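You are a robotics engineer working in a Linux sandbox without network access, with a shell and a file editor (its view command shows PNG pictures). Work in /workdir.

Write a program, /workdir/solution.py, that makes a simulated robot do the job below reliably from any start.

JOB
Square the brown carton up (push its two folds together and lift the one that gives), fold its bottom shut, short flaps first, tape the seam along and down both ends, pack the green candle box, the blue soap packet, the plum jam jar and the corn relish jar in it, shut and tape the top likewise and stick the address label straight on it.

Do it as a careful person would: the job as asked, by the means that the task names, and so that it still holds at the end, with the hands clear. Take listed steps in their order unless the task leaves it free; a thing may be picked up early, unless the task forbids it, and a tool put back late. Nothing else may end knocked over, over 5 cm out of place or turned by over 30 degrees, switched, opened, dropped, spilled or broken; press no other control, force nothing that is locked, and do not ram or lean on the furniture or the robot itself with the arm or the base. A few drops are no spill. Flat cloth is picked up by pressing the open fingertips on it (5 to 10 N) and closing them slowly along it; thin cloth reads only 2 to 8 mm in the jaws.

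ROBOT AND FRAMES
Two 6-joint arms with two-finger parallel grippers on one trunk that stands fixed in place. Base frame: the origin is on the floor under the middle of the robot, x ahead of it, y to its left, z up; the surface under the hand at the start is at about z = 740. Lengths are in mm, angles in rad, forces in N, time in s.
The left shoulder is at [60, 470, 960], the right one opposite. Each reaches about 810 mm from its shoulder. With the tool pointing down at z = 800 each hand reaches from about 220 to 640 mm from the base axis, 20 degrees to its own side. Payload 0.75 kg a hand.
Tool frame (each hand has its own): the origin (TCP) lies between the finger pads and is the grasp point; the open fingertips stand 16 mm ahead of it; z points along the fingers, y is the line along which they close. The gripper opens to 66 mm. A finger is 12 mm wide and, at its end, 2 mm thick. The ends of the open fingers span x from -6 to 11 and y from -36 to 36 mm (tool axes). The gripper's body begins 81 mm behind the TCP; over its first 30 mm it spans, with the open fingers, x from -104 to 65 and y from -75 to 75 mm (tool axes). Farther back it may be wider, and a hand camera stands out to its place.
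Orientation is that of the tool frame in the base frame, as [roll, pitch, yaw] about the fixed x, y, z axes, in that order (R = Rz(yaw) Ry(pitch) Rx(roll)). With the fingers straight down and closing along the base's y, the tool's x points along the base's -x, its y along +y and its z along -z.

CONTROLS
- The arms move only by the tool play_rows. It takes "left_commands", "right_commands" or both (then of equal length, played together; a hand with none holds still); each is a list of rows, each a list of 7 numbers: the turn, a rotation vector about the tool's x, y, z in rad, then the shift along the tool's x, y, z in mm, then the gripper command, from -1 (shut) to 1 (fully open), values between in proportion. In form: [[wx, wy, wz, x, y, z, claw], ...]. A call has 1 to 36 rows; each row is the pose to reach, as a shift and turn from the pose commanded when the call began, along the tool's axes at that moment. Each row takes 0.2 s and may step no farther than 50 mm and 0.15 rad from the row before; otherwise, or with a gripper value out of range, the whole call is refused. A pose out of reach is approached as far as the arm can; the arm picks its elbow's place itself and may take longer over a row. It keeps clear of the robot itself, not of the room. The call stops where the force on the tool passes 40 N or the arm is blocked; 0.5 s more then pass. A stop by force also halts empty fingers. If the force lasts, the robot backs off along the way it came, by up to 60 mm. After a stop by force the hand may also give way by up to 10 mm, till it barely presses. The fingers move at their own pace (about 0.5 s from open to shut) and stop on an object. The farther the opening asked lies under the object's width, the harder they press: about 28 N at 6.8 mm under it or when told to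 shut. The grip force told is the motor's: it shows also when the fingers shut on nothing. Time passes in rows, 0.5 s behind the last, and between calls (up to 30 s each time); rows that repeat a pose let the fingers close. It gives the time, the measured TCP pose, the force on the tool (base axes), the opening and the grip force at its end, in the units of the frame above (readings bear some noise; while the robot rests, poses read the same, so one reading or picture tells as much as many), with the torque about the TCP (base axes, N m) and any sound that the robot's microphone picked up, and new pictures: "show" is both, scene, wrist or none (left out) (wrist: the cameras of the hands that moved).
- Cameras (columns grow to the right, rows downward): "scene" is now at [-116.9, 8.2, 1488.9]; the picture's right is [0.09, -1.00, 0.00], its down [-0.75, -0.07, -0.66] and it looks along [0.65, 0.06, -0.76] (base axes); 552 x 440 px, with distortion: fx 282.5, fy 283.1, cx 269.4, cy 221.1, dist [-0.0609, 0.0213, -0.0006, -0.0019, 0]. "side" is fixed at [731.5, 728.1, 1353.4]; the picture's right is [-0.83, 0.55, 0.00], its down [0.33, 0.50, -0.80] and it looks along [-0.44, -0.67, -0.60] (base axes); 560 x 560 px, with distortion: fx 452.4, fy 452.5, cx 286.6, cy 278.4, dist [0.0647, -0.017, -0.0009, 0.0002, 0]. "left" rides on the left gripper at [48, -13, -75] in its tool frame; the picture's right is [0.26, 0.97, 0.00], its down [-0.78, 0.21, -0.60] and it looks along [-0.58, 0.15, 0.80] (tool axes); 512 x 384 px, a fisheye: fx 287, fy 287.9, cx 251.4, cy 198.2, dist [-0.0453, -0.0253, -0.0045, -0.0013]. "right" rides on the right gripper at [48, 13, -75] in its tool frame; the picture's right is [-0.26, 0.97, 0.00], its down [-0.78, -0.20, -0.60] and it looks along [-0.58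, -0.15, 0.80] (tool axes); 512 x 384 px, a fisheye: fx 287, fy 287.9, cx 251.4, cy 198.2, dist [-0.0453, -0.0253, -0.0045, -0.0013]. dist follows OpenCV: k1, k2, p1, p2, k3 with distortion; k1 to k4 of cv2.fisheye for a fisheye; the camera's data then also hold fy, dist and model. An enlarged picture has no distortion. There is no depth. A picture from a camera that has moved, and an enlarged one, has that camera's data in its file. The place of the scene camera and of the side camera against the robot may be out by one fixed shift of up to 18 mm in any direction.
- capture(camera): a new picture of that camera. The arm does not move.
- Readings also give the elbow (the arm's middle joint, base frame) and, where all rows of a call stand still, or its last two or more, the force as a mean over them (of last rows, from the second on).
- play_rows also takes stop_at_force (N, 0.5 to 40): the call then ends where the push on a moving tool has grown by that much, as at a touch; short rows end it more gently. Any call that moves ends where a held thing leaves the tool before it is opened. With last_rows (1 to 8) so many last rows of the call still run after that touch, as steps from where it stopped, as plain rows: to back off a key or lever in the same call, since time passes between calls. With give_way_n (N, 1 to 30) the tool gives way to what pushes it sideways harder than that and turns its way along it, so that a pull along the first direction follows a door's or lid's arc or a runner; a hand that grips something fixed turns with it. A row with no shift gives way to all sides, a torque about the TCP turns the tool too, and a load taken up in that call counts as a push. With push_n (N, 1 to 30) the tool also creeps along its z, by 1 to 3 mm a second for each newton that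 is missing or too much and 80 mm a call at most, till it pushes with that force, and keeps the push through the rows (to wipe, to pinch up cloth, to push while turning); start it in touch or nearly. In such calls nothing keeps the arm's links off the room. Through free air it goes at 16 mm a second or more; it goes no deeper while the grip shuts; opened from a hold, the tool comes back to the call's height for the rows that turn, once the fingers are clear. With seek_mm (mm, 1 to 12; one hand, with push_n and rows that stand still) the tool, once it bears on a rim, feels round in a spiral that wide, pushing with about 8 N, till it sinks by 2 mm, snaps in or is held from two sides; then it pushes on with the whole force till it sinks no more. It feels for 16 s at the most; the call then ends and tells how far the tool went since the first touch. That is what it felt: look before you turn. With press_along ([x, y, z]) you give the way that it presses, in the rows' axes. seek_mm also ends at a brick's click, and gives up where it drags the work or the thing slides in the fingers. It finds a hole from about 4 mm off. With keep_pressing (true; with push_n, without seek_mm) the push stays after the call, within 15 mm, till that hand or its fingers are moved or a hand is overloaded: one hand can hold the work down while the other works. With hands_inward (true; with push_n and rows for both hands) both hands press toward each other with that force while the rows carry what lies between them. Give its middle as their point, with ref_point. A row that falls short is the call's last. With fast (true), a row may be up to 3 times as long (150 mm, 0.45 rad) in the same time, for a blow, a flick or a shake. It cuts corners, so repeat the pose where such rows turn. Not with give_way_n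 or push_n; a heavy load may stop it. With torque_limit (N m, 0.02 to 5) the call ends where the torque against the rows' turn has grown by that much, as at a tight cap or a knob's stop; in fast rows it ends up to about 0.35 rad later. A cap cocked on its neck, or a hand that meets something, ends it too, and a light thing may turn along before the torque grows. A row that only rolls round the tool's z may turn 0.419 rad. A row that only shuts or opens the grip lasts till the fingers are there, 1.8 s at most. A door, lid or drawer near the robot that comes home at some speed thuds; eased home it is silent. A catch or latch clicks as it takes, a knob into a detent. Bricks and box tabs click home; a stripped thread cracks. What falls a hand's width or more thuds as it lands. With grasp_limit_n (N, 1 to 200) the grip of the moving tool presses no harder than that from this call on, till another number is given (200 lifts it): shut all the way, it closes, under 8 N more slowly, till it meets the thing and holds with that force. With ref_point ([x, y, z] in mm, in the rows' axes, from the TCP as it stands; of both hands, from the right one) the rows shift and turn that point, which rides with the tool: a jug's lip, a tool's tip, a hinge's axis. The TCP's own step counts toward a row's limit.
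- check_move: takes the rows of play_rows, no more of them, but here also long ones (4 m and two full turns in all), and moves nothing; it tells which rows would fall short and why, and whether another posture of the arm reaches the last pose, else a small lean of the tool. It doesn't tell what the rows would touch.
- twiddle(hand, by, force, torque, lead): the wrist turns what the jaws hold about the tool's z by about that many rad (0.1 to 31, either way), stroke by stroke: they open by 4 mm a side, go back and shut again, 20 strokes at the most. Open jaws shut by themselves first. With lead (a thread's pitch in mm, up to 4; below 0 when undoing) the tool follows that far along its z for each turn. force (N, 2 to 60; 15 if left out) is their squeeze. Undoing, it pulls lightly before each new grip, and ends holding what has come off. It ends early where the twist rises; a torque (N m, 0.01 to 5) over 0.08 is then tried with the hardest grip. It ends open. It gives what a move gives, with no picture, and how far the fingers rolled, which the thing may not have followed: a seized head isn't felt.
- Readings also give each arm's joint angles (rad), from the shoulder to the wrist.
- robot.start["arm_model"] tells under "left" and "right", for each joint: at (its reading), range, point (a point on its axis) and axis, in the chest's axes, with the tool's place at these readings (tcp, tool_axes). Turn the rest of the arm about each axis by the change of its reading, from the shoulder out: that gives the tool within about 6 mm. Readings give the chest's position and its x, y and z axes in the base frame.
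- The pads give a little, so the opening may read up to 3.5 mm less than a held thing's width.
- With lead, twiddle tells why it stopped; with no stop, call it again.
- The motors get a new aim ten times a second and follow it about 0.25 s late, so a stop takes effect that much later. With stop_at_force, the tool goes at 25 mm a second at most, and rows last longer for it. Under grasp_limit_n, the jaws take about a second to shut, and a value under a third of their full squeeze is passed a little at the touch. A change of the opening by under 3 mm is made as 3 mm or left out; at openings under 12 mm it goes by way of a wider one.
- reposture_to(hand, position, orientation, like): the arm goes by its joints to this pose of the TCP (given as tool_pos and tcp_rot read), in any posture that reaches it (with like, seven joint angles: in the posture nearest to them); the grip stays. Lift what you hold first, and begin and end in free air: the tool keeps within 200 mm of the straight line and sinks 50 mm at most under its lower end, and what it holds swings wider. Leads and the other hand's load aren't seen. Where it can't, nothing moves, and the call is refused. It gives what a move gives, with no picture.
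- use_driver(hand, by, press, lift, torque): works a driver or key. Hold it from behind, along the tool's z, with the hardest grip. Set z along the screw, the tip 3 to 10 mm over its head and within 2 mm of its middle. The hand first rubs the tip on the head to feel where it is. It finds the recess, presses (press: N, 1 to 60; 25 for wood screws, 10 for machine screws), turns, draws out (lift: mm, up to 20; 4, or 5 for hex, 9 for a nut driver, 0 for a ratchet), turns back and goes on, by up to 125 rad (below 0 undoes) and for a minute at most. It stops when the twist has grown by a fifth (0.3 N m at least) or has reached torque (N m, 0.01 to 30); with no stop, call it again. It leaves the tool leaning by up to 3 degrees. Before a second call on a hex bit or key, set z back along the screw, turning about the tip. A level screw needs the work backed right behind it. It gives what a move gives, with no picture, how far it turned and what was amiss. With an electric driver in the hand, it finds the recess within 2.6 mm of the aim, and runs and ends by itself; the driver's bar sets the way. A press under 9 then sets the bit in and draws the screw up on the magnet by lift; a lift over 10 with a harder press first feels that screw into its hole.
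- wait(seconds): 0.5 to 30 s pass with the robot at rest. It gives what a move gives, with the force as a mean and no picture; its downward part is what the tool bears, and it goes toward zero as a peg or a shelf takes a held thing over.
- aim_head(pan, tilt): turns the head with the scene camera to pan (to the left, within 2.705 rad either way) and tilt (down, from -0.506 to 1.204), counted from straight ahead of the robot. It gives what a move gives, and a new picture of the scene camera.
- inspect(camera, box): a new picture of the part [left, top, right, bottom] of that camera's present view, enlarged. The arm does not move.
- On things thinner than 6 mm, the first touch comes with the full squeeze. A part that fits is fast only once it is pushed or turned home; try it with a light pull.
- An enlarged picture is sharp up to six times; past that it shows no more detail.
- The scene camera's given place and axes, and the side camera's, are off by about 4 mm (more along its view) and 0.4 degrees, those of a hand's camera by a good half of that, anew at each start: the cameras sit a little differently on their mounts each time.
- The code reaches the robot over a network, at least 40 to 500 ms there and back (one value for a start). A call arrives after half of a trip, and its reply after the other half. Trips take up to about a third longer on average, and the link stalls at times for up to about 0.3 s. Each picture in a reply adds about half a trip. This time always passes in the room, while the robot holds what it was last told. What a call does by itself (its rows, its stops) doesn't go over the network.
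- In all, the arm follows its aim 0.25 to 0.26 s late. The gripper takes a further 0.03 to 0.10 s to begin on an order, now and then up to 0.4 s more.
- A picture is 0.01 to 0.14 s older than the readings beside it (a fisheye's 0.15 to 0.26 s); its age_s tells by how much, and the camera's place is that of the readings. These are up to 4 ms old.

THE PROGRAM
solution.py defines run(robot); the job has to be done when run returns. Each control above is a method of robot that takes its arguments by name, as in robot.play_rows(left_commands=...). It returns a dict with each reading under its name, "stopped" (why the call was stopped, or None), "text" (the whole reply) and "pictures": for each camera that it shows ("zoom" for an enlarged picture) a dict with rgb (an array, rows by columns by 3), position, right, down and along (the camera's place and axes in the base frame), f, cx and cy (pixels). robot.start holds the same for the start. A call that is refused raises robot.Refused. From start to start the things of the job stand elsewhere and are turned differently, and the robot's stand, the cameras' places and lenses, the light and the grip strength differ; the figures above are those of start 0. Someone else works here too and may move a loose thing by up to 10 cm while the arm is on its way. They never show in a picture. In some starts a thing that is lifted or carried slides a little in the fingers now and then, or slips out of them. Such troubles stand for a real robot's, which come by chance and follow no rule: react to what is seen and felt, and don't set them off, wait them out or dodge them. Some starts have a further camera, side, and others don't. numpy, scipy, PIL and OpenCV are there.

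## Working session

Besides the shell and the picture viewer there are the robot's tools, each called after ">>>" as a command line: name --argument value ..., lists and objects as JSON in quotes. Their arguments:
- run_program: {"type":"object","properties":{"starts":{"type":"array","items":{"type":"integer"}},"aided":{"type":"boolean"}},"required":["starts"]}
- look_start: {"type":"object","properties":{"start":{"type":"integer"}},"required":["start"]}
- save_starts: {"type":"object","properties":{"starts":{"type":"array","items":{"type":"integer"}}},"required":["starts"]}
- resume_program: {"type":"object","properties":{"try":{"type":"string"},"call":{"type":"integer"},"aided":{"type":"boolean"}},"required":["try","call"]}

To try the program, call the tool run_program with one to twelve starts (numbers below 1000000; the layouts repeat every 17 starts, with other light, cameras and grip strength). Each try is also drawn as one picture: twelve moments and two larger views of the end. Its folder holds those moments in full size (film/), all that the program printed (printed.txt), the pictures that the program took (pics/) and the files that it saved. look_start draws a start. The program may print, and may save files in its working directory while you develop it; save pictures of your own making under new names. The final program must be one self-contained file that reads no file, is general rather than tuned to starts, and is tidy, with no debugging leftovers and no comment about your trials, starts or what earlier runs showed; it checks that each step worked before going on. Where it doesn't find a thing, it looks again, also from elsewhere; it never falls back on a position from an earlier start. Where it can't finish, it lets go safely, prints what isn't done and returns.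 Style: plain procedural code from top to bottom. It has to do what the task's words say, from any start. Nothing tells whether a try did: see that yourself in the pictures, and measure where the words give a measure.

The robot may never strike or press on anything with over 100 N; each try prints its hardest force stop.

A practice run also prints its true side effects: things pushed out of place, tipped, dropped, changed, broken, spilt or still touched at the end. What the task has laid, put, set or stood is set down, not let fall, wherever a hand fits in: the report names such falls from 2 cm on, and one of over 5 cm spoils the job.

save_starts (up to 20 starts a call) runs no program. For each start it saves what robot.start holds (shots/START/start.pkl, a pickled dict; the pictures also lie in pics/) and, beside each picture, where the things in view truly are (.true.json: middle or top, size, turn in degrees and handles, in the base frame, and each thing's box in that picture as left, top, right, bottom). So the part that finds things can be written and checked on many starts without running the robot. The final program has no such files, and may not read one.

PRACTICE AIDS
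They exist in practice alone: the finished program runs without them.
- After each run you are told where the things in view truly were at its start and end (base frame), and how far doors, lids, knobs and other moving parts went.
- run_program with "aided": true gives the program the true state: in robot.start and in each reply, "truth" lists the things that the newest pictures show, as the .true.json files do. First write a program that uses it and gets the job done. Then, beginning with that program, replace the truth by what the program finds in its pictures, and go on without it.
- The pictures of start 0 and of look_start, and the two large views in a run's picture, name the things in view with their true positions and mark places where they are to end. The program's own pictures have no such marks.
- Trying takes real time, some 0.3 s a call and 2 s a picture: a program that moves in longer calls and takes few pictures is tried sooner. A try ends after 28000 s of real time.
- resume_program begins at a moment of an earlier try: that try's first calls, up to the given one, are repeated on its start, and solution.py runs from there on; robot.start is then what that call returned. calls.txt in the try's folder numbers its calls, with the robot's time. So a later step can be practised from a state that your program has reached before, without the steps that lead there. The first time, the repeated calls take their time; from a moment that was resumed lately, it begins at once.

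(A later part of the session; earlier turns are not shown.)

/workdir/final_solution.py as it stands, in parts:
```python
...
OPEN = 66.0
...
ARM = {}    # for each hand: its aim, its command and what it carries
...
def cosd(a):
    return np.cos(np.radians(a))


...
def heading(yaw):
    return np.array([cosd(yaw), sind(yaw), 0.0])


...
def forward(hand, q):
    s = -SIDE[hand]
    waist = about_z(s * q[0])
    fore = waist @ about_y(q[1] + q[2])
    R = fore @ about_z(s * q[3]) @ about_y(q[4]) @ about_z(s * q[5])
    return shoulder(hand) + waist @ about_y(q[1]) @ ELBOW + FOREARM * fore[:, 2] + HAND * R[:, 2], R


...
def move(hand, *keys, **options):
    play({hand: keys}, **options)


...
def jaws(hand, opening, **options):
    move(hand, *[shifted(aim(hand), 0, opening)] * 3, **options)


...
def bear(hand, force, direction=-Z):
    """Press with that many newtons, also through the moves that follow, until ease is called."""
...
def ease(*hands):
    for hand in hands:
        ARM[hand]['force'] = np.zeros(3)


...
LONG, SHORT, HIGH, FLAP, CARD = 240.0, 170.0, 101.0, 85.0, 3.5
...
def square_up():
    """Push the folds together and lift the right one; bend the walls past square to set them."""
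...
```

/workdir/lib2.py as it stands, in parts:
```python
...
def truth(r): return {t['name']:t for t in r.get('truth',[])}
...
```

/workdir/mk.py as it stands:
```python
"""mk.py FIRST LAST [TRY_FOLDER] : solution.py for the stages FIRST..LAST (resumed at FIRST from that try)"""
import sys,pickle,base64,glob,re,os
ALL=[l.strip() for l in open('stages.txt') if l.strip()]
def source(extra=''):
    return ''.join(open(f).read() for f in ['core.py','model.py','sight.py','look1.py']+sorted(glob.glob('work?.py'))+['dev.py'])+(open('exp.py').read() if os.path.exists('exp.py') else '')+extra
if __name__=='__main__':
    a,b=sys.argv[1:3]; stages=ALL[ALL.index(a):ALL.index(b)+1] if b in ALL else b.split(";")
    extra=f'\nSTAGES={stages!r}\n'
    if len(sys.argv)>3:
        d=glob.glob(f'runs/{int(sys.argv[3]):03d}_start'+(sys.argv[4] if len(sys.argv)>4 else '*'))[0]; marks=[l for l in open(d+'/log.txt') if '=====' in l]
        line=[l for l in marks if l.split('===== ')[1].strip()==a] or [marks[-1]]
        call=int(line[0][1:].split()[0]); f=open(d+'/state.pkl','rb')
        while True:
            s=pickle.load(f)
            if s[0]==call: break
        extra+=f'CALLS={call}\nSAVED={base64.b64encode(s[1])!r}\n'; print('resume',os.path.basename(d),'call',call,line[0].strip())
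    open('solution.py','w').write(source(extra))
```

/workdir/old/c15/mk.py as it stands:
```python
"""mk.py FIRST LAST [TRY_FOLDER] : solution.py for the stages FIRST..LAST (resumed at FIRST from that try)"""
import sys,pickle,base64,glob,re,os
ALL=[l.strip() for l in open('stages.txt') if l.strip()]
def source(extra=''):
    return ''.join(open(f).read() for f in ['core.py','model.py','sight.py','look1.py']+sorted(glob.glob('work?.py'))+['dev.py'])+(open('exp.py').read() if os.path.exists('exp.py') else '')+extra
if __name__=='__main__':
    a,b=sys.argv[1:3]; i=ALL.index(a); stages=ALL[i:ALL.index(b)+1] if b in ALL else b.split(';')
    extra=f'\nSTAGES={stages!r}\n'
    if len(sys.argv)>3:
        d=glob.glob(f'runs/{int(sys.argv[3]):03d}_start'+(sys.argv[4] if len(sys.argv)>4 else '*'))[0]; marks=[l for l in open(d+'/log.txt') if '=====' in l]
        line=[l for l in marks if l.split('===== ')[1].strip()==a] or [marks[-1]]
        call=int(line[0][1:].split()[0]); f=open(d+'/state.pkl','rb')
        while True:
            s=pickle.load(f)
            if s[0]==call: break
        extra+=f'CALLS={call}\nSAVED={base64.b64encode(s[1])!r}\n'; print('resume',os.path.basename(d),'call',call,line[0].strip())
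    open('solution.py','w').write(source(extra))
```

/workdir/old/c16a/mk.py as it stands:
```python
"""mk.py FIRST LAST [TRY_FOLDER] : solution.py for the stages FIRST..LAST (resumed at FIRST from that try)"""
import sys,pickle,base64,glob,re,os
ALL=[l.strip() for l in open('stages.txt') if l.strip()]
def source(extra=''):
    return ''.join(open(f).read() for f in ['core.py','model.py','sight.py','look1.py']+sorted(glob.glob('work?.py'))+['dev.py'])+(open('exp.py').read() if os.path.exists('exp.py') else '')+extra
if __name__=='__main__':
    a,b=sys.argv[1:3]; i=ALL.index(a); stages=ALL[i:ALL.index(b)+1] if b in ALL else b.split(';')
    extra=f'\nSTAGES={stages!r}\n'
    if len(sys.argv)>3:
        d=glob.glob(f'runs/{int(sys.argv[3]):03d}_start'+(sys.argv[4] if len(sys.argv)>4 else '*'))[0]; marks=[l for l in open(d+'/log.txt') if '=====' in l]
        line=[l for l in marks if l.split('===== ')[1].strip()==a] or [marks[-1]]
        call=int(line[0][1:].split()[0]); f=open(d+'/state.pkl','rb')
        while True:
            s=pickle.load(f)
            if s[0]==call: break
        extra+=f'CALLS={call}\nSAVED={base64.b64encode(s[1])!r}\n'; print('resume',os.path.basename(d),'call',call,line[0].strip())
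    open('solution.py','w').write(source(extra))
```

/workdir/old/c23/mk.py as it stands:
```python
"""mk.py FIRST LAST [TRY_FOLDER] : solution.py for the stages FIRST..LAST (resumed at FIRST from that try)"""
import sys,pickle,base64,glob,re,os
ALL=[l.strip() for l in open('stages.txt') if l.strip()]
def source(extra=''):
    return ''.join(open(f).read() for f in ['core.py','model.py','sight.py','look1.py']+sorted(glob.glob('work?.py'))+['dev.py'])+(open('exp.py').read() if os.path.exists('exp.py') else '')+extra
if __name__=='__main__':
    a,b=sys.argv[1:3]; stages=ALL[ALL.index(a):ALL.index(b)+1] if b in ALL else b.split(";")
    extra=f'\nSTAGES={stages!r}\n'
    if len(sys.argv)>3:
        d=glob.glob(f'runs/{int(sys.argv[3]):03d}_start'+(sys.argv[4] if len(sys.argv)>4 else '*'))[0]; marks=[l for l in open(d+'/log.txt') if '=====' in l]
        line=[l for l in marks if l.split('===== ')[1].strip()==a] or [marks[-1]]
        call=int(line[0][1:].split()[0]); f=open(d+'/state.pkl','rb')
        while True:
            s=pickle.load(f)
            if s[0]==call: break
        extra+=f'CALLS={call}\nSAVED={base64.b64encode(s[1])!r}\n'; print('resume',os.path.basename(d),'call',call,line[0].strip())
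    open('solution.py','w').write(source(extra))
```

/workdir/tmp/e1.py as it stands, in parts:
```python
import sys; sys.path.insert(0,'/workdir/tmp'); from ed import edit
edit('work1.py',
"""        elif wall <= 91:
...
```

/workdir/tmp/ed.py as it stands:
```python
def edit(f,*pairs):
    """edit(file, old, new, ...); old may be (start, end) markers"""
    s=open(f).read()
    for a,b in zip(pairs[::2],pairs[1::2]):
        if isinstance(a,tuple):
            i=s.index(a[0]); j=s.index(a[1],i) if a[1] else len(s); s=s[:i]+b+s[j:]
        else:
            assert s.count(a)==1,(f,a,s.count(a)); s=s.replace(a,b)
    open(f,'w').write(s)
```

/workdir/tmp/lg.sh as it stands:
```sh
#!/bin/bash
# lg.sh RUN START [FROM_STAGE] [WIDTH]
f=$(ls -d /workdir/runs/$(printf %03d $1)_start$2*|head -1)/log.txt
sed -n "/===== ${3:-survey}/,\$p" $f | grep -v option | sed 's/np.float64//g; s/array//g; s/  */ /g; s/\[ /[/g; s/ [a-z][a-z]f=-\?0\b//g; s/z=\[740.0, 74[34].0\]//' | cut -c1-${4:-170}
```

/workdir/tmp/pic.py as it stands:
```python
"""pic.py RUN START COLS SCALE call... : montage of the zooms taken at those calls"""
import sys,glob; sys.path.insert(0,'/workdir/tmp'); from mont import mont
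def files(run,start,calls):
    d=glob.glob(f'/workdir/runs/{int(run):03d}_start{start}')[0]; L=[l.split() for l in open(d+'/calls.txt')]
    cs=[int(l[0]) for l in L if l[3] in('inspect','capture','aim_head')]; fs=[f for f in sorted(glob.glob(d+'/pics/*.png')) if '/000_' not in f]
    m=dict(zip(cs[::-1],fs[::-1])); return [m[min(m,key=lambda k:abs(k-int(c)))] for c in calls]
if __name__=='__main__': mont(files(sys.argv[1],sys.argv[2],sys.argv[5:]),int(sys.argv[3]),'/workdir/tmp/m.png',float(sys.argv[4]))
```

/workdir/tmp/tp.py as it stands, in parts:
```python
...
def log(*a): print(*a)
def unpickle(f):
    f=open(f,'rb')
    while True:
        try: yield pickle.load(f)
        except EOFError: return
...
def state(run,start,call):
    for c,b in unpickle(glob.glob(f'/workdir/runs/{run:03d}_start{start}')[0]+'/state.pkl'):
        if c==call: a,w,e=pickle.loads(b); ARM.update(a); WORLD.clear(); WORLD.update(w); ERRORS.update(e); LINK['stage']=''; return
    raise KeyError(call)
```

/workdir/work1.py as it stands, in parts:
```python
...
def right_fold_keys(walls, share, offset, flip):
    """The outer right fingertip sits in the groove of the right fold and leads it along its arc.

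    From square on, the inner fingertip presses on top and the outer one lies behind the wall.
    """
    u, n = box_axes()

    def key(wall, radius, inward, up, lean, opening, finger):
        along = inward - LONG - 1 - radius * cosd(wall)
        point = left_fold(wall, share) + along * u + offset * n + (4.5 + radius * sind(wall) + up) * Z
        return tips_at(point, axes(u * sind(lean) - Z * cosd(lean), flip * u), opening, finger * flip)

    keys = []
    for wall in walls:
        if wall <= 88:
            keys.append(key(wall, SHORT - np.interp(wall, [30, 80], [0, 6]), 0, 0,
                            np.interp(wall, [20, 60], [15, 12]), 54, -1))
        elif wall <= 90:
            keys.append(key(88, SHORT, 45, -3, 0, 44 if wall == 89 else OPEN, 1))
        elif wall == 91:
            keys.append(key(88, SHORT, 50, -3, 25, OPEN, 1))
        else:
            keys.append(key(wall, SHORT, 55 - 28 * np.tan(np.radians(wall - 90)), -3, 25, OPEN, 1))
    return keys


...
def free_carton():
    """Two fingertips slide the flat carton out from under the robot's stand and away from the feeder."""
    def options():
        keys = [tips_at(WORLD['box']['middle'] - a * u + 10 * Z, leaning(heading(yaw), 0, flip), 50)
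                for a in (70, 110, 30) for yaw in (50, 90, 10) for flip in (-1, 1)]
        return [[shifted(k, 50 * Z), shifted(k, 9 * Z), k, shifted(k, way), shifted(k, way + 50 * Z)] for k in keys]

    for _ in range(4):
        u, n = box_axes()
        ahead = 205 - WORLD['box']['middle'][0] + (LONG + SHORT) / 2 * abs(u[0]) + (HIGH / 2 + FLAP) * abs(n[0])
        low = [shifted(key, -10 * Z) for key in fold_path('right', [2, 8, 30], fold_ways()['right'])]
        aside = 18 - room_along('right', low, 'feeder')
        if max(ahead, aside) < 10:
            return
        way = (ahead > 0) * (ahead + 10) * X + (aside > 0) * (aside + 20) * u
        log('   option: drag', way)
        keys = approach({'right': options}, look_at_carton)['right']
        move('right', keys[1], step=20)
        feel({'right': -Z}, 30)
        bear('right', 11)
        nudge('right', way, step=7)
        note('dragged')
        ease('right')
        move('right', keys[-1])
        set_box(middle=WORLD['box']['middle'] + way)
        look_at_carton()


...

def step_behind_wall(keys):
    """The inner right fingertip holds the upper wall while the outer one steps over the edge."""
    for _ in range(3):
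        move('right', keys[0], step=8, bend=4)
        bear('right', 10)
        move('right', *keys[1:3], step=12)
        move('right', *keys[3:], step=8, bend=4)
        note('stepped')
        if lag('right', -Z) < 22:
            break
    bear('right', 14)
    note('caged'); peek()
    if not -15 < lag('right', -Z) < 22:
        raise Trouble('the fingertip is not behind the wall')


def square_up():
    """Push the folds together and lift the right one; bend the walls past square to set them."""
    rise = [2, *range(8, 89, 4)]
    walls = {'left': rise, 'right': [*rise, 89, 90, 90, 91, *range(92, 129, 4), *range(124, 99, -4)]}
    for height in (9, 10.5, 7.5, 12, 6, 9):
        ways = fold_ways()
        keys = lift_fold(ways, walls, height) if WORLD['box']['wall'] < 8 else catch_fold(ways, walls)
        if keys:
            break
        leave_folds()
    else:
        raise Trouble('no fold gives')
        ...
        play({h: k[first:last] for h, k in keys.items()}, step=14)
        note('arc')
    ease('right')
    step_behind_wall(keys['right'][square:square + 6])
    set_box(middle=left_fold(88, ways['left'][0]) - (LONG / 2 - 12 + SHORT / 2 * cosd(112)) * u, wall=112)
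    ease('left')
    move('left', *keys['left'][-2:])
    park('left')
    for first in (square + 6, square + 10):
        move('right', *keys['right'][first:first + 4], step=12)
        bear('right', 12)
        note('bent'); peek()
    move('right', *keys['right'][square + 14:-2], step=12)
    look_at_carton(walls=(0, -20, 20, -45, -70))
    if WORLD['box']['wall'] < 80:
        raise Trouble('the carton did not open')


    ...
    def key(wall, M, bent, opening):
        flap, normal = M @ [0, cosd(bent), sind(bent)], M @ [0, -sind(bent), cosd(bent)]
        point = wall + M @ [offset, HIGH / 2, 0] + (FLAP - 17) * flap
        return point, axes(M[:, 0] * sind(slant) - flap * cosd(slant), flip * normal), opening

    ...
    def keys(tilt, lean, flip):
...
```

```bash
cd /workdir && for s in 139 144; do bash tmp/lg.sh 116 $s open_carton 200 | sed -n '1,/stand_up/p' | head -60; echo; done
```

```text
[47 107.0] ===== open_carton
[50 116.0] saw relish [304. 208. -0.] m 0.67 err [-1. 3. 0.]
[60 131.9] saw soap [411. 200. -4.] m 0.50 err [1. 2. 0.]
[67 148.2] ===== free_carton()
[67 148.2] ===== square_up()
[70 159.4] look [415. -76.] yaw 90 wall 2 m 0.97 err [-0. 4. 0. 0.] 
[84 172.5] touch -0.2 -9.5
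[96 184.3] squeezed at 8.6 l: e=[3. 0.4 0.7] F=[-1. 21. 0.] gap=0/17N r: e=[-1.8 1.6 -0.1] F=[-3. -20. 0.] gap=58/9N
[98 187.5] lifted -9.3 l: e=[3.6 0. 0.7] F=[3. 14. -1.] gap=0/17N r: e=[0.8 1.9 5.9] F=[-1. -13. 2.] gap=57/5N
[99 187.5] true [419. -51.] yaw 89 wall 30 
[100 189.4] arc l: e=[2.5 0.2 -1. ] F=[5. 5. -5.] gap=0/16N r: e=[1.1 1.9 7.4] F=[-3. -11. 7.] gap=56/3N
[101 191.1] arc l: e=[-0.8 -2. -0. ] F=[-4. 7. 0.] gap=0/17N r: e=[1.7 3.2 9.7] F=[-1. -2. 2.] gap=55/1N
[102 192.8] arc l: e=[-0.3 0.3 -0.8] F=[-4. 6. 1.] gap=0/16N r: e=[2.5 1.4 7.3] F=[4. 2. 2.] gap=54/0N
[105 198.0] stepped l: e=[-2.4 -2.8 -1.6] F=[-3. 3. 2.] gap=0/17N r: e=[-0.2 -2.1 -0.7] F=[-4. -2. 0.] gap=66/0N
[111 203.4] caged l: e=[-2.4 -2.8 -1.5] F=[-3. 4. 1.] gap=0/17N r: e=[-6.9 -8.5 -23.8] F=[1. 0. 1.] gap=66/0N
[112 203.4] true [418. -186.] yaw 90 wall 36 
[112 203.4] TROUBLE the fingertip is not behind the wall open_carton:1432 g:2598 square_up:1338 step_behind_wall:1317
[119 218.8] marks [7027. 7025. 12751. 12761. 8587. 7533.]
[120 218.8] look [418. -182.] yaw 90 wall 37 m 0.96 err [-0. 4. -0. 0.] 
[121 218.8] saw tape [551. 305. -82.] m 0.70
[121 218.8] saw candle [416. 328. -81.] m 0.59 err [1. 3. 1.]
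[121 218.8] saw soap [383. 455. 3.] m 0.59 err [0. 3. 6.]
[121 218.8] saw jam [315. 376. -0.] m 0.49 err [4. 8. 0.]
[121 218.8] saw relish [316. 281. 0.] m 0.66 err [-3. 1. 0.]
[121 218.8] ===== square_up()
[124 230.8] look [418. -182.] yaw 90 wall 37 m 0.96 err [-0. 4. -0. 0.] 
[137 245.6] arc l: e=[-8.3 -14.3 6.7] F=[1. -1. -3.] gap=0/17N r: e=[-1.5 12.4 6.2] F=[-0. -0. -3.] gap=54/0N
[138 247.2] arc l: e=[-2.2 -7.2 6. ] F=[-6. 10. 3.] gap=0/17N r: e=[-0.1 6.1 5.3] F=[-1. -0. -3.] gap=54/0N
[139 248.9] arc l: e=[3.2 -3.6 8. ] F=[4. -0. 1.] gap=0/17N r: e=[-0. 3. 3.] F=[-4. -2. -1.] gap=54/0N
[148 259.5] stepped l: e=[5.1 -3. 8.4] F=[5. -4. -2.] gap=0/17N r: e=[-8.6 -8.6 -20.2] F=[-4. -2. 1.] gap=66/0N
[154 264.8] caged l: e=[5. -3.1 8.4] F=[4. -2. -1.] gap=0/17N r: e=[-8.4 -8.7 -21.8] F=[-2. -2. 1.] gap=66/0N
[155 264.8] true [423. -239.] yaw 91 wall 24 tilt=9 z=740 
[155 264.8] TROUBLE the fingertip is not behind the wall open_carton:1432 g:2598 square_up:1338 step_behind_wall:1317
[162 280.1] marks [9998. 6404. 9994. 10068. 7412. 7149.]
[163 280.1] look [437. -235.] yaw 95 wall 32 m 0.51 err [15. 4. 4. 4.] tilt=8 z=740 
[164 280.1] saw tape [551. 305. -82.] m 0.71
[164 280.1] saw candle [416. 329. -82.] m 0.60 err [1. 4. 0.]
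[164 280.1] saw soap [383. 455. 4.] m 0.59 err [0. 3. 7.]
[164 280.1] saw jam [308. 370. 0.] m 0.51 err [-3. 2. 0.]
[164 280.1] saw relish [316. 281. -0.] m 0.62 err [-3. 1. 0.]
[164 280.1] ===== square_up()
[167 292.4] look [438. -241.] yaw 95 wall 33 m 0.49 err [16. -3. 4. 5.] tilt=8 z=740 
[168 292.4] look [439. -239.] yaw 96 wall 32 m 0.53 err [16. -1. 5. 5.] tilt=8 z=740 
[179 305.9] arc l: e=[-0.6 -7.3 8.1] F=[0. 7. 1.] gap=0/17N r: e=[0.4 6.1 9.2] F=[1. -8. 1.] gap=57/7N
[180 307.6] arc l: e=[2. -5.2 11.2] F=[1. 5. 1.] gap=0/17N r: e=[2.1 4.6 11.7] F=[0. -5. 2.] gap=59/11N
[181 309.8] arc l: e=[0.9 2.2 -2. ] F=[5. -5. -4.] gap=0/17N r: e=[1. 2.7 4. ] F=[-4. -2. 0.] gap=53/2N
[185 316.0] stepped l: e=[2.5 3.9 -0.7] F=[1. 6. -2.] gap=0/17N r: e=[5.9 -6.9 8.1] F=[-3. -10. 13.] gap=66/0N
[185 316.0] caged l: e=[2.5 3.9 -0.7] F=[1. 6. -2.] gap=0/17N r: e=[5.9 -6.9 8.1] F=[-3. -10. 13.] gap=66/0N
[186 316.0] true [412. -165.] yaw 93 wall 95 
[190 326.8] bent l: e=[-0.4 0.2 -1.9] F=[4. 0. 1.] gap=0/17N r: e=[1.5 5.4 5.4] F=[-1. 2. 11.] gap=66/1N
[191 326.8] true [409. -140.] yaw 94 wall 113 
[194 330.4] bent l: e=[-0.4 0.3 -1.9] F=[4. 2. 2.] gap=0/17N r: e=[-2.5 0.5 -6.4] F=[-4. -2. 11.] gap=66/0N
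[195 330.4] true [405. -127.] yaw 93 wall 135 
[197 332.8] look [406. -166.] yaw 93 wall 120 m 0.82 err [0. 4. 1. -1.] 
[197 332.8] ===== stand_up()

[48 108.4] ===== open_carton
[51 117.0] saw relish [399. 210. -0.] m 0.71 err [1. 4. 0.]
[59 134.0] ===== free_carton()
[59 134.0] ===== square_up()
[63 150.9] look [480. -106.] yaw 112 wall 2 m 0.92 err [1. 3. -0. 0.] 
[77 164.1] touch -0.8 -8.9
[90 176.3] squeezed at 9.1 l: e=[1.9 -0. 0.3] F=[-7. 17. 0.] gap=0/23N r: e=[-1. 0.9 -0.5] F=[7. -18. 1.] gap=57/9N
[92 179.5] lifted -10.9 l: e=[2.8 -0.6 0.7] F=[-3. 11. -3.] gap=0/24N r: e=[-0.8 3.9 9. ] F=[2. -11. 2.] gap=56/5N
[93 179.5] true [472. -81.] yaw 110 wall 32 
[94 181.5] arc l: e=[2.4 -0.1 -1.2] F=[2. 3. -4.] gap=0/23N r: e=[-3.2 7.6 10.8] F=[-0. -6. 1.] gap=55/2N
[95 183.2] arc l: e=[1.6 0.2 2.6] F=[-5. 8. 2.] gap=0/23N r: e=[-2.4 5.5 7.1] F=[-1. -3. 0.] gap=54/1N
[96 185.0] arc l: e=[1.1 1.3 -0.1] F=[-2. 4. 0.] gap=0/23N r: e=[-0.8 0.6 5.8] F=[-1. -1. -2.] gap=54/1N
[100 191.3] stepped l: e=[0.8 -0.8 0.6] F=[-2. 2. 1.] gap=0/23N r: e=[-0.4 -3.5 -2. ] F=[6. 2. -0.] gap=66/0N
[106 196.6] caged l: e=[0.8 -0.8 0.6] F=[-2. 2. 2.] gap=0/23N r: e=[-4.2 -8.1 -10.7] F=[1. -0. 1.] gap=66/0N
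[107 196.6] true [516. -199.] yaw 110 wall 41 
[116 212.7] bent l: e=[-2.4 -0.8 0.5] F=[3. 1. 2.] gap=0/24N r: e=[-7.5 -11.9 -32. ] F=[3. 1. 2.] gap=66/0N
[117 212.7] true [507. -178.] yaw 112 wall 32 
[124 220.0] bent l: e=[-2.4 -0.8 0.5] F=[4. -0. 2.] gap=0/23N r: e=[-8.5 -12. -31.2] F=[3. 0. 2.] gap=66/0N
[125 220.0] true [496. -153.] yaw 113 wall 24 
[127 222.4] look [500. -149.] yaw 113 wall 24 m 0.92 err [3. 4. 0. 0.] 
[127 222.4] TROUBLE the carton did not open open_carton:1432 g:2598 square_up:1350
[134 235.2] marks [11345. 7475. 11352. 11341. 7180. 6527.]
[135 235.2] look [500. -149.] yaw 113 wall 23 m 0.90 err [3. 4. 0. -0.] 
[136 235.2] saw tape [658. 310. -82.] m 0.71
[136 235.2] saw candle [501. 332. -91.] m 0.76 err [2. 3. 1.]
[136 235.2] saw soap [515. 207. -127.] m 0.56 err [2. 4. -8.]
[136 235.2] saw jam [381. 317. 0.] m 0.54 err [-1. 3. 0.]
[136 235.2] saw relish [393. 416. 0.] m 0.71 err [-2. 1. 0.]
[136 235.2] ===== square_up()
[140 251.7] look [499. -149.] yaw 113 wall 23 m 0.89 err [3. 4. 0. -0.] 
[151 264.8] arc l: e=[4.1 -8.8 7. ] F=[2. 1. -3.] gap=0/23N r: e=[-2.9 12. 12.7] F=[3. -4. 2.] gap=55/2N
[152 266.4] arc l: e=[0.9 -3.3 3.7] F=[-6. 8. 3.] gap=0/24N r: e=[-2.6 6.3 7.1] F=[-1. -2. -1.] gap=54/1N
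[153 268.1] arc l: e=[1.3 0.8 0.5] F=[4. -4. -4.] gap=0/23N r: e=[0.1 0.6 6.4] F=[-1. -2. -1.] gap=54/0N
[156 273.4] stepped l: e=[2.2 1.5 1.6] F=[4. -4. -2.] gap=0/23N r: e=[2.1 -2.4 4.6] F=[8. 3. 0.] gap=66/0N
[162 278.7] caged l: e=[2.2 1.5 1.6] F=[4. -5. -4.] gap=0/23N r: e=[-5. -8.6 -12.2] F=[1. 1. 2.] gap=66/0N
[163 278.7] true [515. -199.] yaw 112 wall 40 
[172 294.9] bent l: e=[-1.4 1.1 -0.9] F=[4. 1. 2.] gap=0/23N r: e=[-7.1 -10.6 -33.2] F=[-3. -1. 1.] gap=66/0N
[173 294.9] true [505. -179.] yaw 115 wall 32 
[180 302.0] bent l: e=[-1.5 1.1 -0.9] F=[5. 2. 1.] gap=0/23N r: e=[-7. -11.2 -28.6] F=[2. -0. 3.] gap=66/0N
[181 302.0] true [496. -154.] yaw 115 wall 24 tilt=1 z=740 
[183 304.4] look [499. -152.] yaw 115 wall 25 m 0.90 err [3. 3. 0. -0.] 
[183 304.4] TROUBLE the carton did not open open_carton:1432 g:2598 square_up:1350
[190 317.7] marks [11433. 7434. 11432. 11457. 7236. 6600.]
[191 317.7] look [499. -152.] yaw 115 wall 25 m 0.90 err [3. 4. 0. -0.] 
[192 317.7] saw tape [658. 310. -82.] m 0.71
[192 317.7] saw candle [500. 333. -95.] m 0.78 err [1. 4. -3.]
[192 317.7] saw soap [515. 207. -126.] m 0.57 err [2. 4. -7.]
[192 317.7] saw jam [381. 317. 0.] m 0.52 err [-1. 3. 0.]
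[192 317.7] saw relish [393. 416. 0.] m 0.70 err [-2. 1. 0.]
[192 317.7] ===== square_up()
[196 334.4] look [499. -152.] yaw 115 wall 25 m 0.88 err [3. 3. 0. -0.] 
[207 347.5] arc l: e=[4.5 -10.2 10.3] F=[0. 1. -2.] gap=0/23N r: e=[-3.9 17. 8.1] F=[4. -1. -1.] gap=54/1N
[208 349.2] arc l: e=[1.5 -5.9 6.7] F=[-5. 6. 1.] gap=0/23N r: e=[-3. 9. 3.6] F=[-2. -2. -2.] gap=54/1N
[209 351.1] arc l: e=[2.8 -0.4 1.5] F=[4. -5. -3.] gap=0/23N r: e=[0.1 2.3 7. ] F=[5. 1. -1.] gap=54/1N
[214 358.1] stepped l: e=[4.9 2.3 0.6] F=[1. 2. -4.] gap=0/24N r: e=[4.4 -2.7 36.2] F=[0. -3. 26.] gap=64/0N
[223 369.5] stepped l: e=[4. 1.7 0.7] F=[4. -3. -3.] gap=0/24N r: e=[-3.6 -6.8 -25.4] F=[8. 3. -1.] gap=65/0N
[229 374.8] caged l: e=[4. 1.7 0.7] F=[3. -4. -3.] gap=0/24N r: e=[-5.4 -7.7 -27.1] F=[5. 2. -1.] gap=65/0N
[230 374.8] true [519. -198.] yaw 115 wall 39 
[230 374.8] TROUBLE the fingertip is not behind the wall open_carton:1432 g:2598 square_up:1338 step_behind_wall:1317
[238 395.4] marks [11970. 6070. 11969. 11979. 7852. 6648.]
```

```bash
cd /workdir && export OMP_NUM_THREADS=1; cat > tmp/so3.py <<'E'
exec(open('/workdir/tmp/tp.py').read())
import glob,sys
for d in sorted(glob.glob(f'runs/{sys.argv[1]}_start*')):
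    run,start=int(d[5:8]),int(d.split('start')[1]); L=open(d+'/log.txt').read().split('\n')
    if sys.argv[2:] and str(start) not in sys.argv[2:]: continue
    for i in [k for k,l in enumerate(L) if ' caged ' in l]:
        c1=int(L[i][1:].split()[0]); c0=int([l for l in L[:i] if '] arc ' in l][-1][1:].split()[0])
        cs=int([l for l in L if 'square_up()' in l][0][1:].split()[0]); state(run,start,cs)
        tr=[t for t in unpickle(d+'/truth.pkl') if t[0]==c1+1][0]; T={t['name']:t for t in tr[2]}
        u=-heading(T['brown carton']['yaw']); top=np.array(T['brown carton back wall']['centre']); wall=180-T['brown carton back wall']['now']
        foot=top-120*u+160*cosd(wall)*u; foot[2]=740+3.5+160+1.75
        print(run,start,'wall',round(wall))
        for c,F in [(c,F) for c,F in unpickle(d+'/forces.pkl') if c0-1<=c<=min(c1,c0+7)]:
            q=np.delete(np.array(F['right'][1]),2)+ARM['right']['offset']; p,R=forward('right',q); s=np.sign(R[:,1]@u); w=F['right'][0][2]/2+1 if len(F['right'][0])>2 else 0
            mid=p+R@[2,0,16]-foot
            print(f"   {c} lean {np.degrees(np.arcsin(R[:,2]@u)):3.0f} mid {mid@u:5.1f},{mid[2]:5.1f} F {np.array(F['right'][4])@u:3.0f},{F['right'][4][2]:3.0f}  cmd dz {(F['right'][0][0]-F['right'][2])[2]:.1f}")
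E
python3 tmp/so3.py 116 131 138 139 141 144
```

```text
116 131 wall 94
   83 lean  13 mid  46.2,  5.7 F   2,  4  cmd dz 4.8
   84 lean  12 mid  33.4, 14.4 F   3,  3  cmd dz 4.9
   85 lean   1 mid  26.9, 13.3 F  -6,  7  cmd dz -12.6
   86 lean   0 mid  27.2, 12.9 F  -3,  8  cmd dz -16.0
   87 lean   0 mid  13.3, 12.0 F   4,  6  cmd dz 1.6
   88 lean  25 mid  42.0, -2.7 F -13, 12  cmd dz -19.2
116 138 wall 96
   118 lean  13 mid  45.3,  6.4 F  -3,  1  cmd dz 7.7
   119 lean  12 mid  30.9, 15.1 F   1,  2  cmd dz 4.3
   120 lean   1 mid  22.8, 13.7 F  -4,  7  cmd dz -9.4
   121 lean   0 mid  23.0, 14.0 F  -4, 10  cmd dz -12.2
   122 lean  -0 mid  12.0, 13.7 F   2,  5  cmd dz 1.5
   123 lean  25 mid  40.4, -2.1 F  -9, 12  cmd dz -13.8
116 139 wall 36
   101 lean  13 mid  53.3,  7.5 F  -2,  2  cmd dz 5.8
   102 lean  12 mid  39.2, 15.7 F   1,  2  cmd dz 3.2
   103 lean   1 mid  33.8, 14.1 F  -3,  9  cmd dz -11.2
   104 lean  -0 mid  20.5,  9.1 F   4,  0  cmd dz 6.6
   105 lean  25 mid  53.5,-10.4 F  -2,  0  cmd dz -4.0
   106 lean  24 mid  51.3,-17.4 F   1,  2  cmd dz -9.4
   107 lean  23 mid  48.3,-28.3 F   1,  1  cmd dz -9.2
   108 lean  22 mid  46.0,-33.8 F   1,  2  cmd dz -9.0
   109 lean  22 mid  46.0,-33.8 F   0,  2  cmd dz -8.7
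116 139 wall 24
   138 lean  13 mid -19.7,  3.5 F  -0, -3  cmd dz 10.1
   139 lean  12 mid  -0.4, 12.5 F  -2, -1  cmd dz -2.9
   140 lean   0 mid  -9.5, 10.0 F  -3, -1  cmd dz -3.2
   141 lean  -0 mid  -9.7,  4.4 F  -1,  0  cmd dz -5.1
   142 lean  -1 mid -10.2, -0.9 F   0,  1  cmd dz -7.9
   143 lean  -1 mid -11.5, -6.1 F   1,  0  cmd dz -7.2
   144 lean  -1 mid -11.5, -6.1 F  -0, -0  cmd dz -7.1
   145 lean  -1 mid -11.5, -6.1 F  -1, -0  cmd dz -7.1
   146 lean  -1 mid -11.5, -6.1 F   1,  2  cmd dz -7.1
116 139 wall 95
   180 lean  13 mid -27.9, 10.8 F  -5,  2  cmd dz 4.1
   181 lean  12 mid  25.6, 12.0 F  -2,  0  cmd dz -4.2
   182 lean   0 mid  19.0, 13.7 F  -3,  5  cmd dz -7.2
   183 lean   0 mid  18.9, 13.7 F  -3,  8  cmd dz -11.7
   184 lean   0 mid   8.0, 13.5 F   2,  3  cmd dz 1.8
   185 lean  25 mid  33.3, -1.3 F -10, 13  cmd dz -14.2
116 141 wall 95
   119 lean  13 mid  41.8,  5.5 F   0,  5  cmd dz 8.2
   120 lean  13 mid  30.1, 14.5 F   3,  5  cmd dz 7.9
   121 lean   1 mid  22.5, 12.5 F  -6,  7  cmd dz -8.5
   122 lean   0 mid  21.9, 12.2 F  -5, 10  cmd dz -10.7
   123 lean   0 mid   9.5, 11.9 F   4,  7  cmd dz 3.9
   124 lean  25 mid  39.3, -3.4 F -13, 12  cmd dz -11.8
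116 144 wall 41
   95 lean  13 mid  48.9,  6.5 F  -3,  0  cmd dz 13.1
   96 lean  12 mid  32.0, 15.1 F  -1, -2  cmd dz 14.0
   97 lean   0 mid  21.9, 13.8 F  -2,  4  cmd dz -7.6
   98 lean  -0 mid  20.9, 13.4 F  -2, 10  cmd dz -13.1
   99 lean  -1 mid  10.5, 13.2 F   0,  6  cmd dz 5.0
   100 lean  25 mid  45.4,-10.6 F  -0, -0  cmd dz 11.9
   101 lean  24 mid  44.7,-17.4 F   0,  0  cmd dz 4.2
   102 lean  23 mid  42.6,-18.9 F  -0,  2  cmd dz -7.2
   103 lean  23 mid  42.2,-19.0 F  -0,  1  cmd dz -7.0
116 144 wall 40
   152 lean  12 mid   9.4,  5.3 F  -2, -1  cmd dz 15.5
   153 lean  12 mid  24.5, 15.6 F  -1, -1  cmd dz 15.9
   154 lean  -0 mid  12.9, 13.0 F  -3, 10  cmd dz -6.4
   155 lean  -0 mid   4.0, 10.9 F   0,  2  cmd dz 10.3
   156 lean  25 mid  39.0, -4.0 F   0,  0  cmd dz 13.8
   157 lean  24 mid  38.1, -8.7 F  -1,  1  cmd dz 3.0
   158 lean  24 mid  36.7,-13.8 F  -0,  1  cmd dz -6.6
   159 lean  23 mid  35.3,-20.5 F  -1,  3  cmd dz -6.4
   160 lean  23 mid  35.5,-21.2 F   0,  1  cmd dz -5.1
116 144 wall 39
   208 lean  13 mid   8.7,  2.9 F  -1, -2  cmd dz 20.4
   209 lean  12 mid  23.9, 15.9 F  -1, -1  cmd dz 16.1
   210 lean  -0 mid  12.2, 13.6 F  -1,  2  cmd dz 11.3
   211 lean  -0 mid  10.7, 13.1 F  -1,  6  cmd dz 2.7
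   212 lean  -0 mid  10.7, 13.5 F  -2,  8  cmd dz -2.1
   213 lean  -0 mid   1.4, 13.4 F  -1,  8  cmd dz -1.2
   214 lean  24 mid  34.1, 27.7 F  -3, 26  cmd dz -30.1
   215 lean  -0 mid  14.3, 16.7 F   0, -2  cmd dz 0.6
   216 lean  -0 mid  13.9,  9.6 F  -1,  1  cmd dz -6.2
116 144 wall 39
   258 lean  13 mid -18.5,  6.6 F  -3,  4  cmd dz 10.8
   259 lean  12 mid  31.2, 15.5 F  -1,  3  cmd dz 11.7
   260 lean   0 mid  19.6, 12.7 F  -1,  6  cmd dz 4.5
   261 lean  -0 mid  18.6, 12.7 F  -1,  8  cmd dz -0.1
   262 lean  -0 mid  10.6, 13.8 F  -0, -2  cmd dz 5.5
   263 lean  25 mid  44.1,-11.9 F  -1,  0  cmd dz 15.6
   264 lean  24 mid  44.0,-19.5 F  -1,  1  cmd dz 7.7
   265 lean  23 mid  40.4,-22.3 F  -1,  2  cmd dz -5.1
   266 lean  23 mid  39.9,-26.1 F  -0,  0  cmd dz -3.8
116 144 wall 94
   299 lean  12 mid -24.0,  5.9 F  -4,  3  cmd dz 11.3
   300 lean  12 mid  28.4, 15.8 F  -0,  4  cmd dz 12.1
   301 lean   0 mid  17.6, 13.1 F  -1,  6  cmd dz 4.7
   302 lean  -0 mid  16.8, 13.2 F  -1,  2  cmd dz -0.6
   303 lean  -0 mid  16.5, 13.6 F  -1, 11  cmd dz -9.2
   304 lean  -0 mid   5.8, 12.7 F  -0, 10  cmd dz -3.0
   305 lean  24 mid  30.2, -0.8 F  -6, 11  cmd dz -4.0
   306 lean  24 mid  30.2, -1.6 F  -6, 12  cmd dz -7.9
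```

```bash
cd /workdir && export OMP_NUM_THREADS=1; python3 - <<'E'
exec(open('tmp/ed.py').read())
edit('work1.py',
"""        elif wall <= 90:
            keys.append(key(88, SHORT, 45, -3, 0, 44 if wall == 89 else OPEN, 1))
        elif wall == 91:
            keys.append(key(88, SHORT, 50, -3, 25, OPEN, 1))
""",
"""        elif wall == 89:
            keys.append(key(88, SHORT, 45, -3, 0, 44, 1))
        elif wall == 91:
            keys.append(key(88, SHORT, 57, -3, 25, OPEN, 1))
""",
"""    for _ in range(3):
        move('right', keys[0], step=8, bend=4)
        bear('right', 10)
        move('right', *keys[1:3], step=12)
        move('right', *keys[3:], step=8, bend=4)
""",
"""    ARM['right']['force'] = -8 * Z
    for _ in range(3):
        move('right', holding, step=8, bend=4)
        bear('right', 15)
        jaws('right', OPEN)
        move('right', behind, step=8, bend=4)
""",
"def step_behind_wall(keys):", "def step_behind_wall(holding, behind):",
"[*rise, 89, 90, 90, 91, *range(92, 129, 4)", "[*rise, 89, 91, *range(92, 129, 4)",
"""    ease('right')
    step_behind_wall(keys['right'][square:square + 6])
""",
"""    step_behind_wall(keys['right'][square], keys['right'][square + 1:square + 4])
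""",
"move('right', behind, step=8, bend=4)", "move('right', *behind, step=8, bend=4)",
"for first in (square + 6, square + 10):", "for first in (square + 4, square + 8):",
"keys['right'][square + 14:-2]", "keys['right'][square + 12:-2]")
E
python3 dry.py 0 3 8 2>&1 | grep -v option | tail; python3 mk.py survey open_carton
```

```text
--- 0: 315 calls 793.2 s, cpu 9 lay_label:l(arm=-12)
--- 3: 326 calls 831.4 s, cpu 9 pack,'blue soap packet':l7(carton=-1) lay_label:l(arm=-12)
--- 8: 319 calls 827.6 s, cpu 10 lay_label:l(arm=-14)
```

>>> run_program --starts '[139,144,131,132,133,135,137,140,119,122,126,128]' --aided true

```text
start 139: the program ran to its end; ended at 272 s after 149 calls; force stops 0; side effects: none; picture: runs/117_start139/film.png
truly, at the start (base frame, mm): brown carton middle [415.0, 5.0, 742.0], turned -90.0 degrees; green candle box middle [415.0, 325.0, 760.0], turned 98.0 degrees; brown carton inside top [370.0, 5.0, 828.0], turned -90.0 degrees; blue soap packet middle [410.0, 198.0, 755.0], turned -4.0 degrees; plum jam jar middle [311.0, 368.0, 773.0], turned 159.0 degrees; corn relish jar middle [305.0, 205.0, 773.0], turned -90.0 degrees; address label middle [495.0, -400.0, 815.0], turned -90.0 degrees; brown carton front bottom flap middle [321.0, 5.0, 742.0], turned to 0.0 degrees (shut 90.0, open 0.0); brown carton left bottom flap middle [325.0, 40.0, 749.0], turned to 0.0 degrees (shut 90.0, open 0.0); brown carton left wall middle [415.0, 40.0, 749.0], turned to 2.0 degrees (shut 90.0, open 0.0); brown carton back bottom flap middle [321.0, -165.0, 752.0], turned to 0.0 degrees (shut 90.0, open 0.0); brown carton back wall middle [415.0, -165.0, 752.0], turned to 178.0 degrees (shut 90.0, open 0.0); brown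 carton front top flap middle [509.0, 5.0, 742.0], turned to 0.0 degrees (shut 90.0, open 0.0); brown carton left top flap middle [505.0, 40.0, 749.0], turned to 0.0 degrees (shut 90.0, open 0.0); brown carton back top flap middle [509.0, -165.0, 752.0], turned to 0.0 degrees (shut 90.0, open 0.0); red tape gun middle [550.0, 306.0, 769.0], turned -82.0 degrees
truly, at the end (base frame, mm): brown carton middle [312.0, 68.0, 876.0], turned -146.0 degrees; green candle box middle [415.0, 325.0, 760.0], turned 98.0 degrees; brown carton inside top [361.0, -4.0, 921.0], turned -146.0 degrees; blue soap packet middle [382.0, 452.0, 755.0], turned -4.0 degrees; plum jam jar middle [311.0, 368.0, 773.0], turned 159.0 degrees; corn relish jar middle [320.0, 279.0, 773.0], turned -90.0 degrees; address label middle [495.0, -400.0, 815.0], turned -90.0 degrees; brown carton back bottom flap middle [408.0, -78.0, 970.0], turned to -1.3 degrees (shut 90.0, open 0.0); brown carton right bottom flap middle [259.0, -73.0, 966.0], turned to 0.0 degrees (shut 90.0, open 0.0); brown carton back wall middle [408.0, -78.0, 876.0], turned to 90.9 degrees (shut 90.0, open 0.0); brown carton left bottom flap middle [461.0, 63.0, 966.0], turned to -0.0 degrees (shut 90.0, open 0.0); brown carton front bottom flap middle [312.0, 67.0, 970.0], turned to 0.3 degrees (shut 90.0, open 0.0); brown carton right wall middle [259.0, -74.0, 876.0], turned to 89.1 degrees (shut 90.0, open 0.0); brown carton left wall middle [461.0, 63.0, 876.0], turned to 89.1 degrees (shut 90.0, open 0.0); brown carton back top flap middle [408.0, -78.0, 783.0], turned to 0.0 degrees (shut 90.0, open 0.0); brown carton right top flap middle [259.0, -74.0, 787.0], turned to -0.4 degrees (shut 90.0, open 0.0)
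truly, parts that move: brown carton front bottom flap turns from 90 (shut) to 0 (open) degrees: 0 at the start, 0 to 0.3 on the way, 0.3 at the end; brown carton left bottom flap turns from 90 (shut) to 0 (open) degrees: 0 at the start, 0 to 0 on the way, -0 at the end; brown carton left wall turns from 90 (shut) to 0 (open) degrees: 2 at the start, 2 to 135 on the way, 89.1 at the end; brown carton back bottom flap turns from 90 (shut) to 0 (open) degrees: 0 at the start, -12.4 to 0 on the way, -1.3 at the end; brown carton back wall turns from 90 (shut) to 0 (open) degrees: 178 at the start, 45 to 178 on the way, 90.9 at the end; brown carton front top flap turns from 90 (shut) to 0 (open) degrees: 0 at the start, 0 to 0 on the way, 0 at the end; brown carton left top flap turns from 90 (shut) to 0 (open) degrees: 0 at the start, 0 to 0.9 on the way, 0.9 at the end; brown carton back top flap turns from 90 (shut) to 0 (open) degrees: 0 at the start, 0 to 0 on the way, 0 at the end
done 270.6

start 144: the program ran to its end; ended at 268 s after 145 calls; force stops 0; side effects: none; picture: runs/117_start144/film.png
truly, at the start (base frame, mm): brown carton middle [447.0, -31.0, 742.0], turned -68.0 degrees; green candle box middle [499.0, 329.0, 760.0], turned -92.0 degrees; brown carton inside top [405.0, -47.0, 828.0], turned -68.0 degrees; blue soap packet middle [513.0, 203.0, 755.0], turned 61.0 degrees; plum jam jar middle [382.0, 314.0, 773.0], turned -113.0 degrees; corn relish jar middle [398.0, 206.0, 773.0], turned -77.0 degrees; address label middle [656.0, -368.0, 815.0], turned -80.0 degrees; brown carton left bottom flap middle [350.0, -31.0, 749.0], turned to 0.0 degrees (shut 90.0, open 0.0); brown carton front bottom flap middle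 [359.0, -65.0, 742.0], turned to 0.0 degrees (shut 90.0, open 0.0); brown carton left top flap middle [517.0, 35.0, 749.0], turned to 0.0 degrees (shut 90.0, open 0.0); brown carton left wall middle [434.0, 2.0, 749.0], turned to 2.0 degrees (shut 90.0, open 0.0); red tape gun middle [654.0, 310.0, 769.0], turned -82.0 degrees; brown carton front top flap middle [534.0, 4.0, 742.0], turned to 0.0 degrees (shut 90.0, open 0.0); brown carton back bottom flap middle [422.0, -223.0, 752.0], turned to 0.0 degrees (shut 90.0, open 0.0); brown carton back wall middle [509.0, -188.0, 752.0], turned to 178.0 degrees (shut 90.0, open 0.0); brown carton back top flap middle [596.0, -154.0, 752.0], turned to 0.0 degrees (shut 90.0, open 0.0)
truly, at the end (base frame, mm): brown carton middle [334.0, 70.0, 876.0], turned -145.0 degrees; green candle box middle [499.0, 329.0, 760.0], turned -92.0 degrees; brown carton inside top [384.0, -1.0, 921.0], turned -145.0 degrees; blue soap packet middle [513.0, 203.0, 755.0], turned 61.0 degrees; plum jam jar middle [382.0, 314.0, 773.0], turned -113.0 degrees; corn relish jar middle [411.0, 400.0, 773.0], turned -76.0 degrees; address label middle [656.0, -368.0, 815.0], turned -80.0 degrees; brown carton back bottom flap middle [424.0, -79.0, 970.0], turned to -1.2 degrees (shut 90.0, open 0.0); brown carton right bottom flap middle [279.0, -74.0, 966.0], turned to 0.0 degrees (shut 90.0, open 0.0); brown carton back wall middle [423.0, -78.0, 876.0], turned to 94.2 degrees (shut 90.0, open 0.0); brown carton left bottom flap middle [479.0, 66.0, 966.0], turned to -0.0 degrees (shut 90.0, open 0.0); brown carton front bottom flap middle [334.0, 70.0, 970.0], turned to 1.1 degrees (shut 90.0, open 0.0); brown carton right wall middle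 [279.0, -74.0, 876.0], turned to 85.8 degrees (shut 90.0, open 0.0); brown carton left wall middle [479.0, 66.0, 876.0], turned to 85.8 degrees (shut 90.0, open 0.0); brown carton back top flap middle [423.0, -78.0, 783.0], turned to 0.1 degrees (shut 90.0, open 0.0); brown carton right top flap middle [279.0, -74.0, 787.0], turned to 0.0 degrees (shut 90.0, open 0.0)
truly, parts that move: brown carton left bottom flap turns from 90 (shut) to 0 (open) degrees: 0 at the start, 0 to 0 on the way, -0 at the end; brown carton front bottom flap turns from 90 (shut) to 0 (open) degrees: 0 at the start, 0 to 1.6 on the way, 1.1 at the end; brown carton left top flap turns from 90 (shut) to 0 (open) degrees: 0 at the start, 0 to 0.2 on the way, 0.2 at the end; brown carton left wall turns from 90 (shut) to 0 (open) degrees: 2 at the start, 2 to 135 on the way, 85.8 at the end; brown carton front top flap turns from 90 (shut) to 0 (open) degrees: 0 at the start, 0 to 0 on the way, 0 at the end; brown carton back bottom flap turns from 90 (shut) to 0 (open) degrees: 0 at the start, -11.7 to 0 on the way, -1.2 at the end; brown carton back wall turns from 90 (shut) to 0 (open) degrees: 178 at the start, 45 to 178 on the way, 94.2 at the end; brown carton back top flap turns from 90 (shut) to 0 (open) degrees: 0 at the start, 0 to 0.1 on the way, 0.1 at the end
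done 267.2

start 131: the program ran to its end; ended at 271 s after 164 calls; force stops 0; side effects: none; picture: runs/117_start131/film.png
truly, at the start (base frame, mm): brown carton middle [393.0, 115.0, 742.0], turned -89.0 degrees; green candle box middle [403.0, 466.0, 760.0], turned 85.0 degrees; brown carton inside top [349.0, 114.0, 828.0], turned -89.0 degrees; blue soap packet middle [370.0, 341.0, 755.0], turned 16.0 degrees; plum jam jar middle [307.0, 489.0, 773.0], turned -89.0 degrees; corn relish jar middle [279.0, 276.0, 773.0], turned -155.0 degrees; address label middle [428.0, -322.0, 815.0], turned -59.0 degrees; brown carton back bottom flap middle [303.0, -57.0, 752.0], turned to 0.0 degrees (shut 90.0, open 0.0); brown carton front bottom flap middle [299.0, 113.0, 742.0], turned to 0.0 degrees (shut 90.0, open 0.0); brown carton back wall middle [397.0, -55.0, 752.0], turned to 178.0 degrees (shut 90.0, open 0.0); brown carton left bottom flap middle [303.0, 148.0, 749.0], turned to 0.0 degrees (shut 90.0, open 0.0); brown carton left wall middle [393.0, 150.0, 749.0], turned to 2.0 degrees (shut 90.0, open 0.0); brown carton back top flap middle [490.0, -53.0, 752.0], turned to 0.0 degrees (shut 90.0, open 0.0); brown carton front top flap middle [487.0, 117.0, 742.0], turned to 0.0 degrees (shut 90.0, open 0.0); brown carton left top flap middle [483.0, 152.0, 749.0], turned to 0.0 degrees (shut 90.0, open 0.0); red tape gun middle [551.0, 402.0, 769.0], turned -88.0 degrees
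truly, at the end (base frame, mm): brown carton middle [311.0, 67.0, 876.0], turned -146.0 degrees; green candle box middle [403.0, 466.0, 760.0], turned 85.0 degrees; brown carton inside top [360.0, -5.0, 921.0], turned -146.0 degrees; blue soap packet middle [370.0, 341.0, 755.0], turned 16.0 degrees; plum jam jar middle [307.0, 489.0, 773.0], turned -89.0 degrees; corn relish jar middle [279.0, 276.0, 773.0], turned -155.0 degrees; address label middle [428.0, -322.0, 815.0], turned -59.0 degrees; brown carton back bottom flap middle [405.0, -82.0, 970.0], turned to -3.4 degrees (shut 90.0, open 0.0); brown carton right bottom flap middle [256.0, -75.0, 966.0], turned to 0.0 degrees (shut 90.0, open 0.0); brown carton back wall middle [403.0, -80.0, 876.0], turned to 92.3 degrees (shut 90.0, open 0.0); brown carton front bottom flap middle [311.0, 68.0, 970.0], turned to -0.9 degrees (shut 90.0, open 0.0); brown carton left bottom flap middle [458.0, 62.0, 966.0], turned to -0.0 degrees (shut 90.0, open 0.0); brown carton right wall middle [257.0, -75.0, 876.0], turned to 87.7 degrees (shut 90.0, open 0.0); brown carton left wall middle [458.0, 62.0, 876.0], turned to 87.7 degrees (shut 90.0, open 0.0); brown carton back top flap middle [403.0, -80.0, 783.0], turned to 0.0 degrees (shut 90.0, open 0.0); brown carton right top flap middle [257.0, -75.0, 787.0], turned to 0.5 degrees (shut 90.0, open 0.0)
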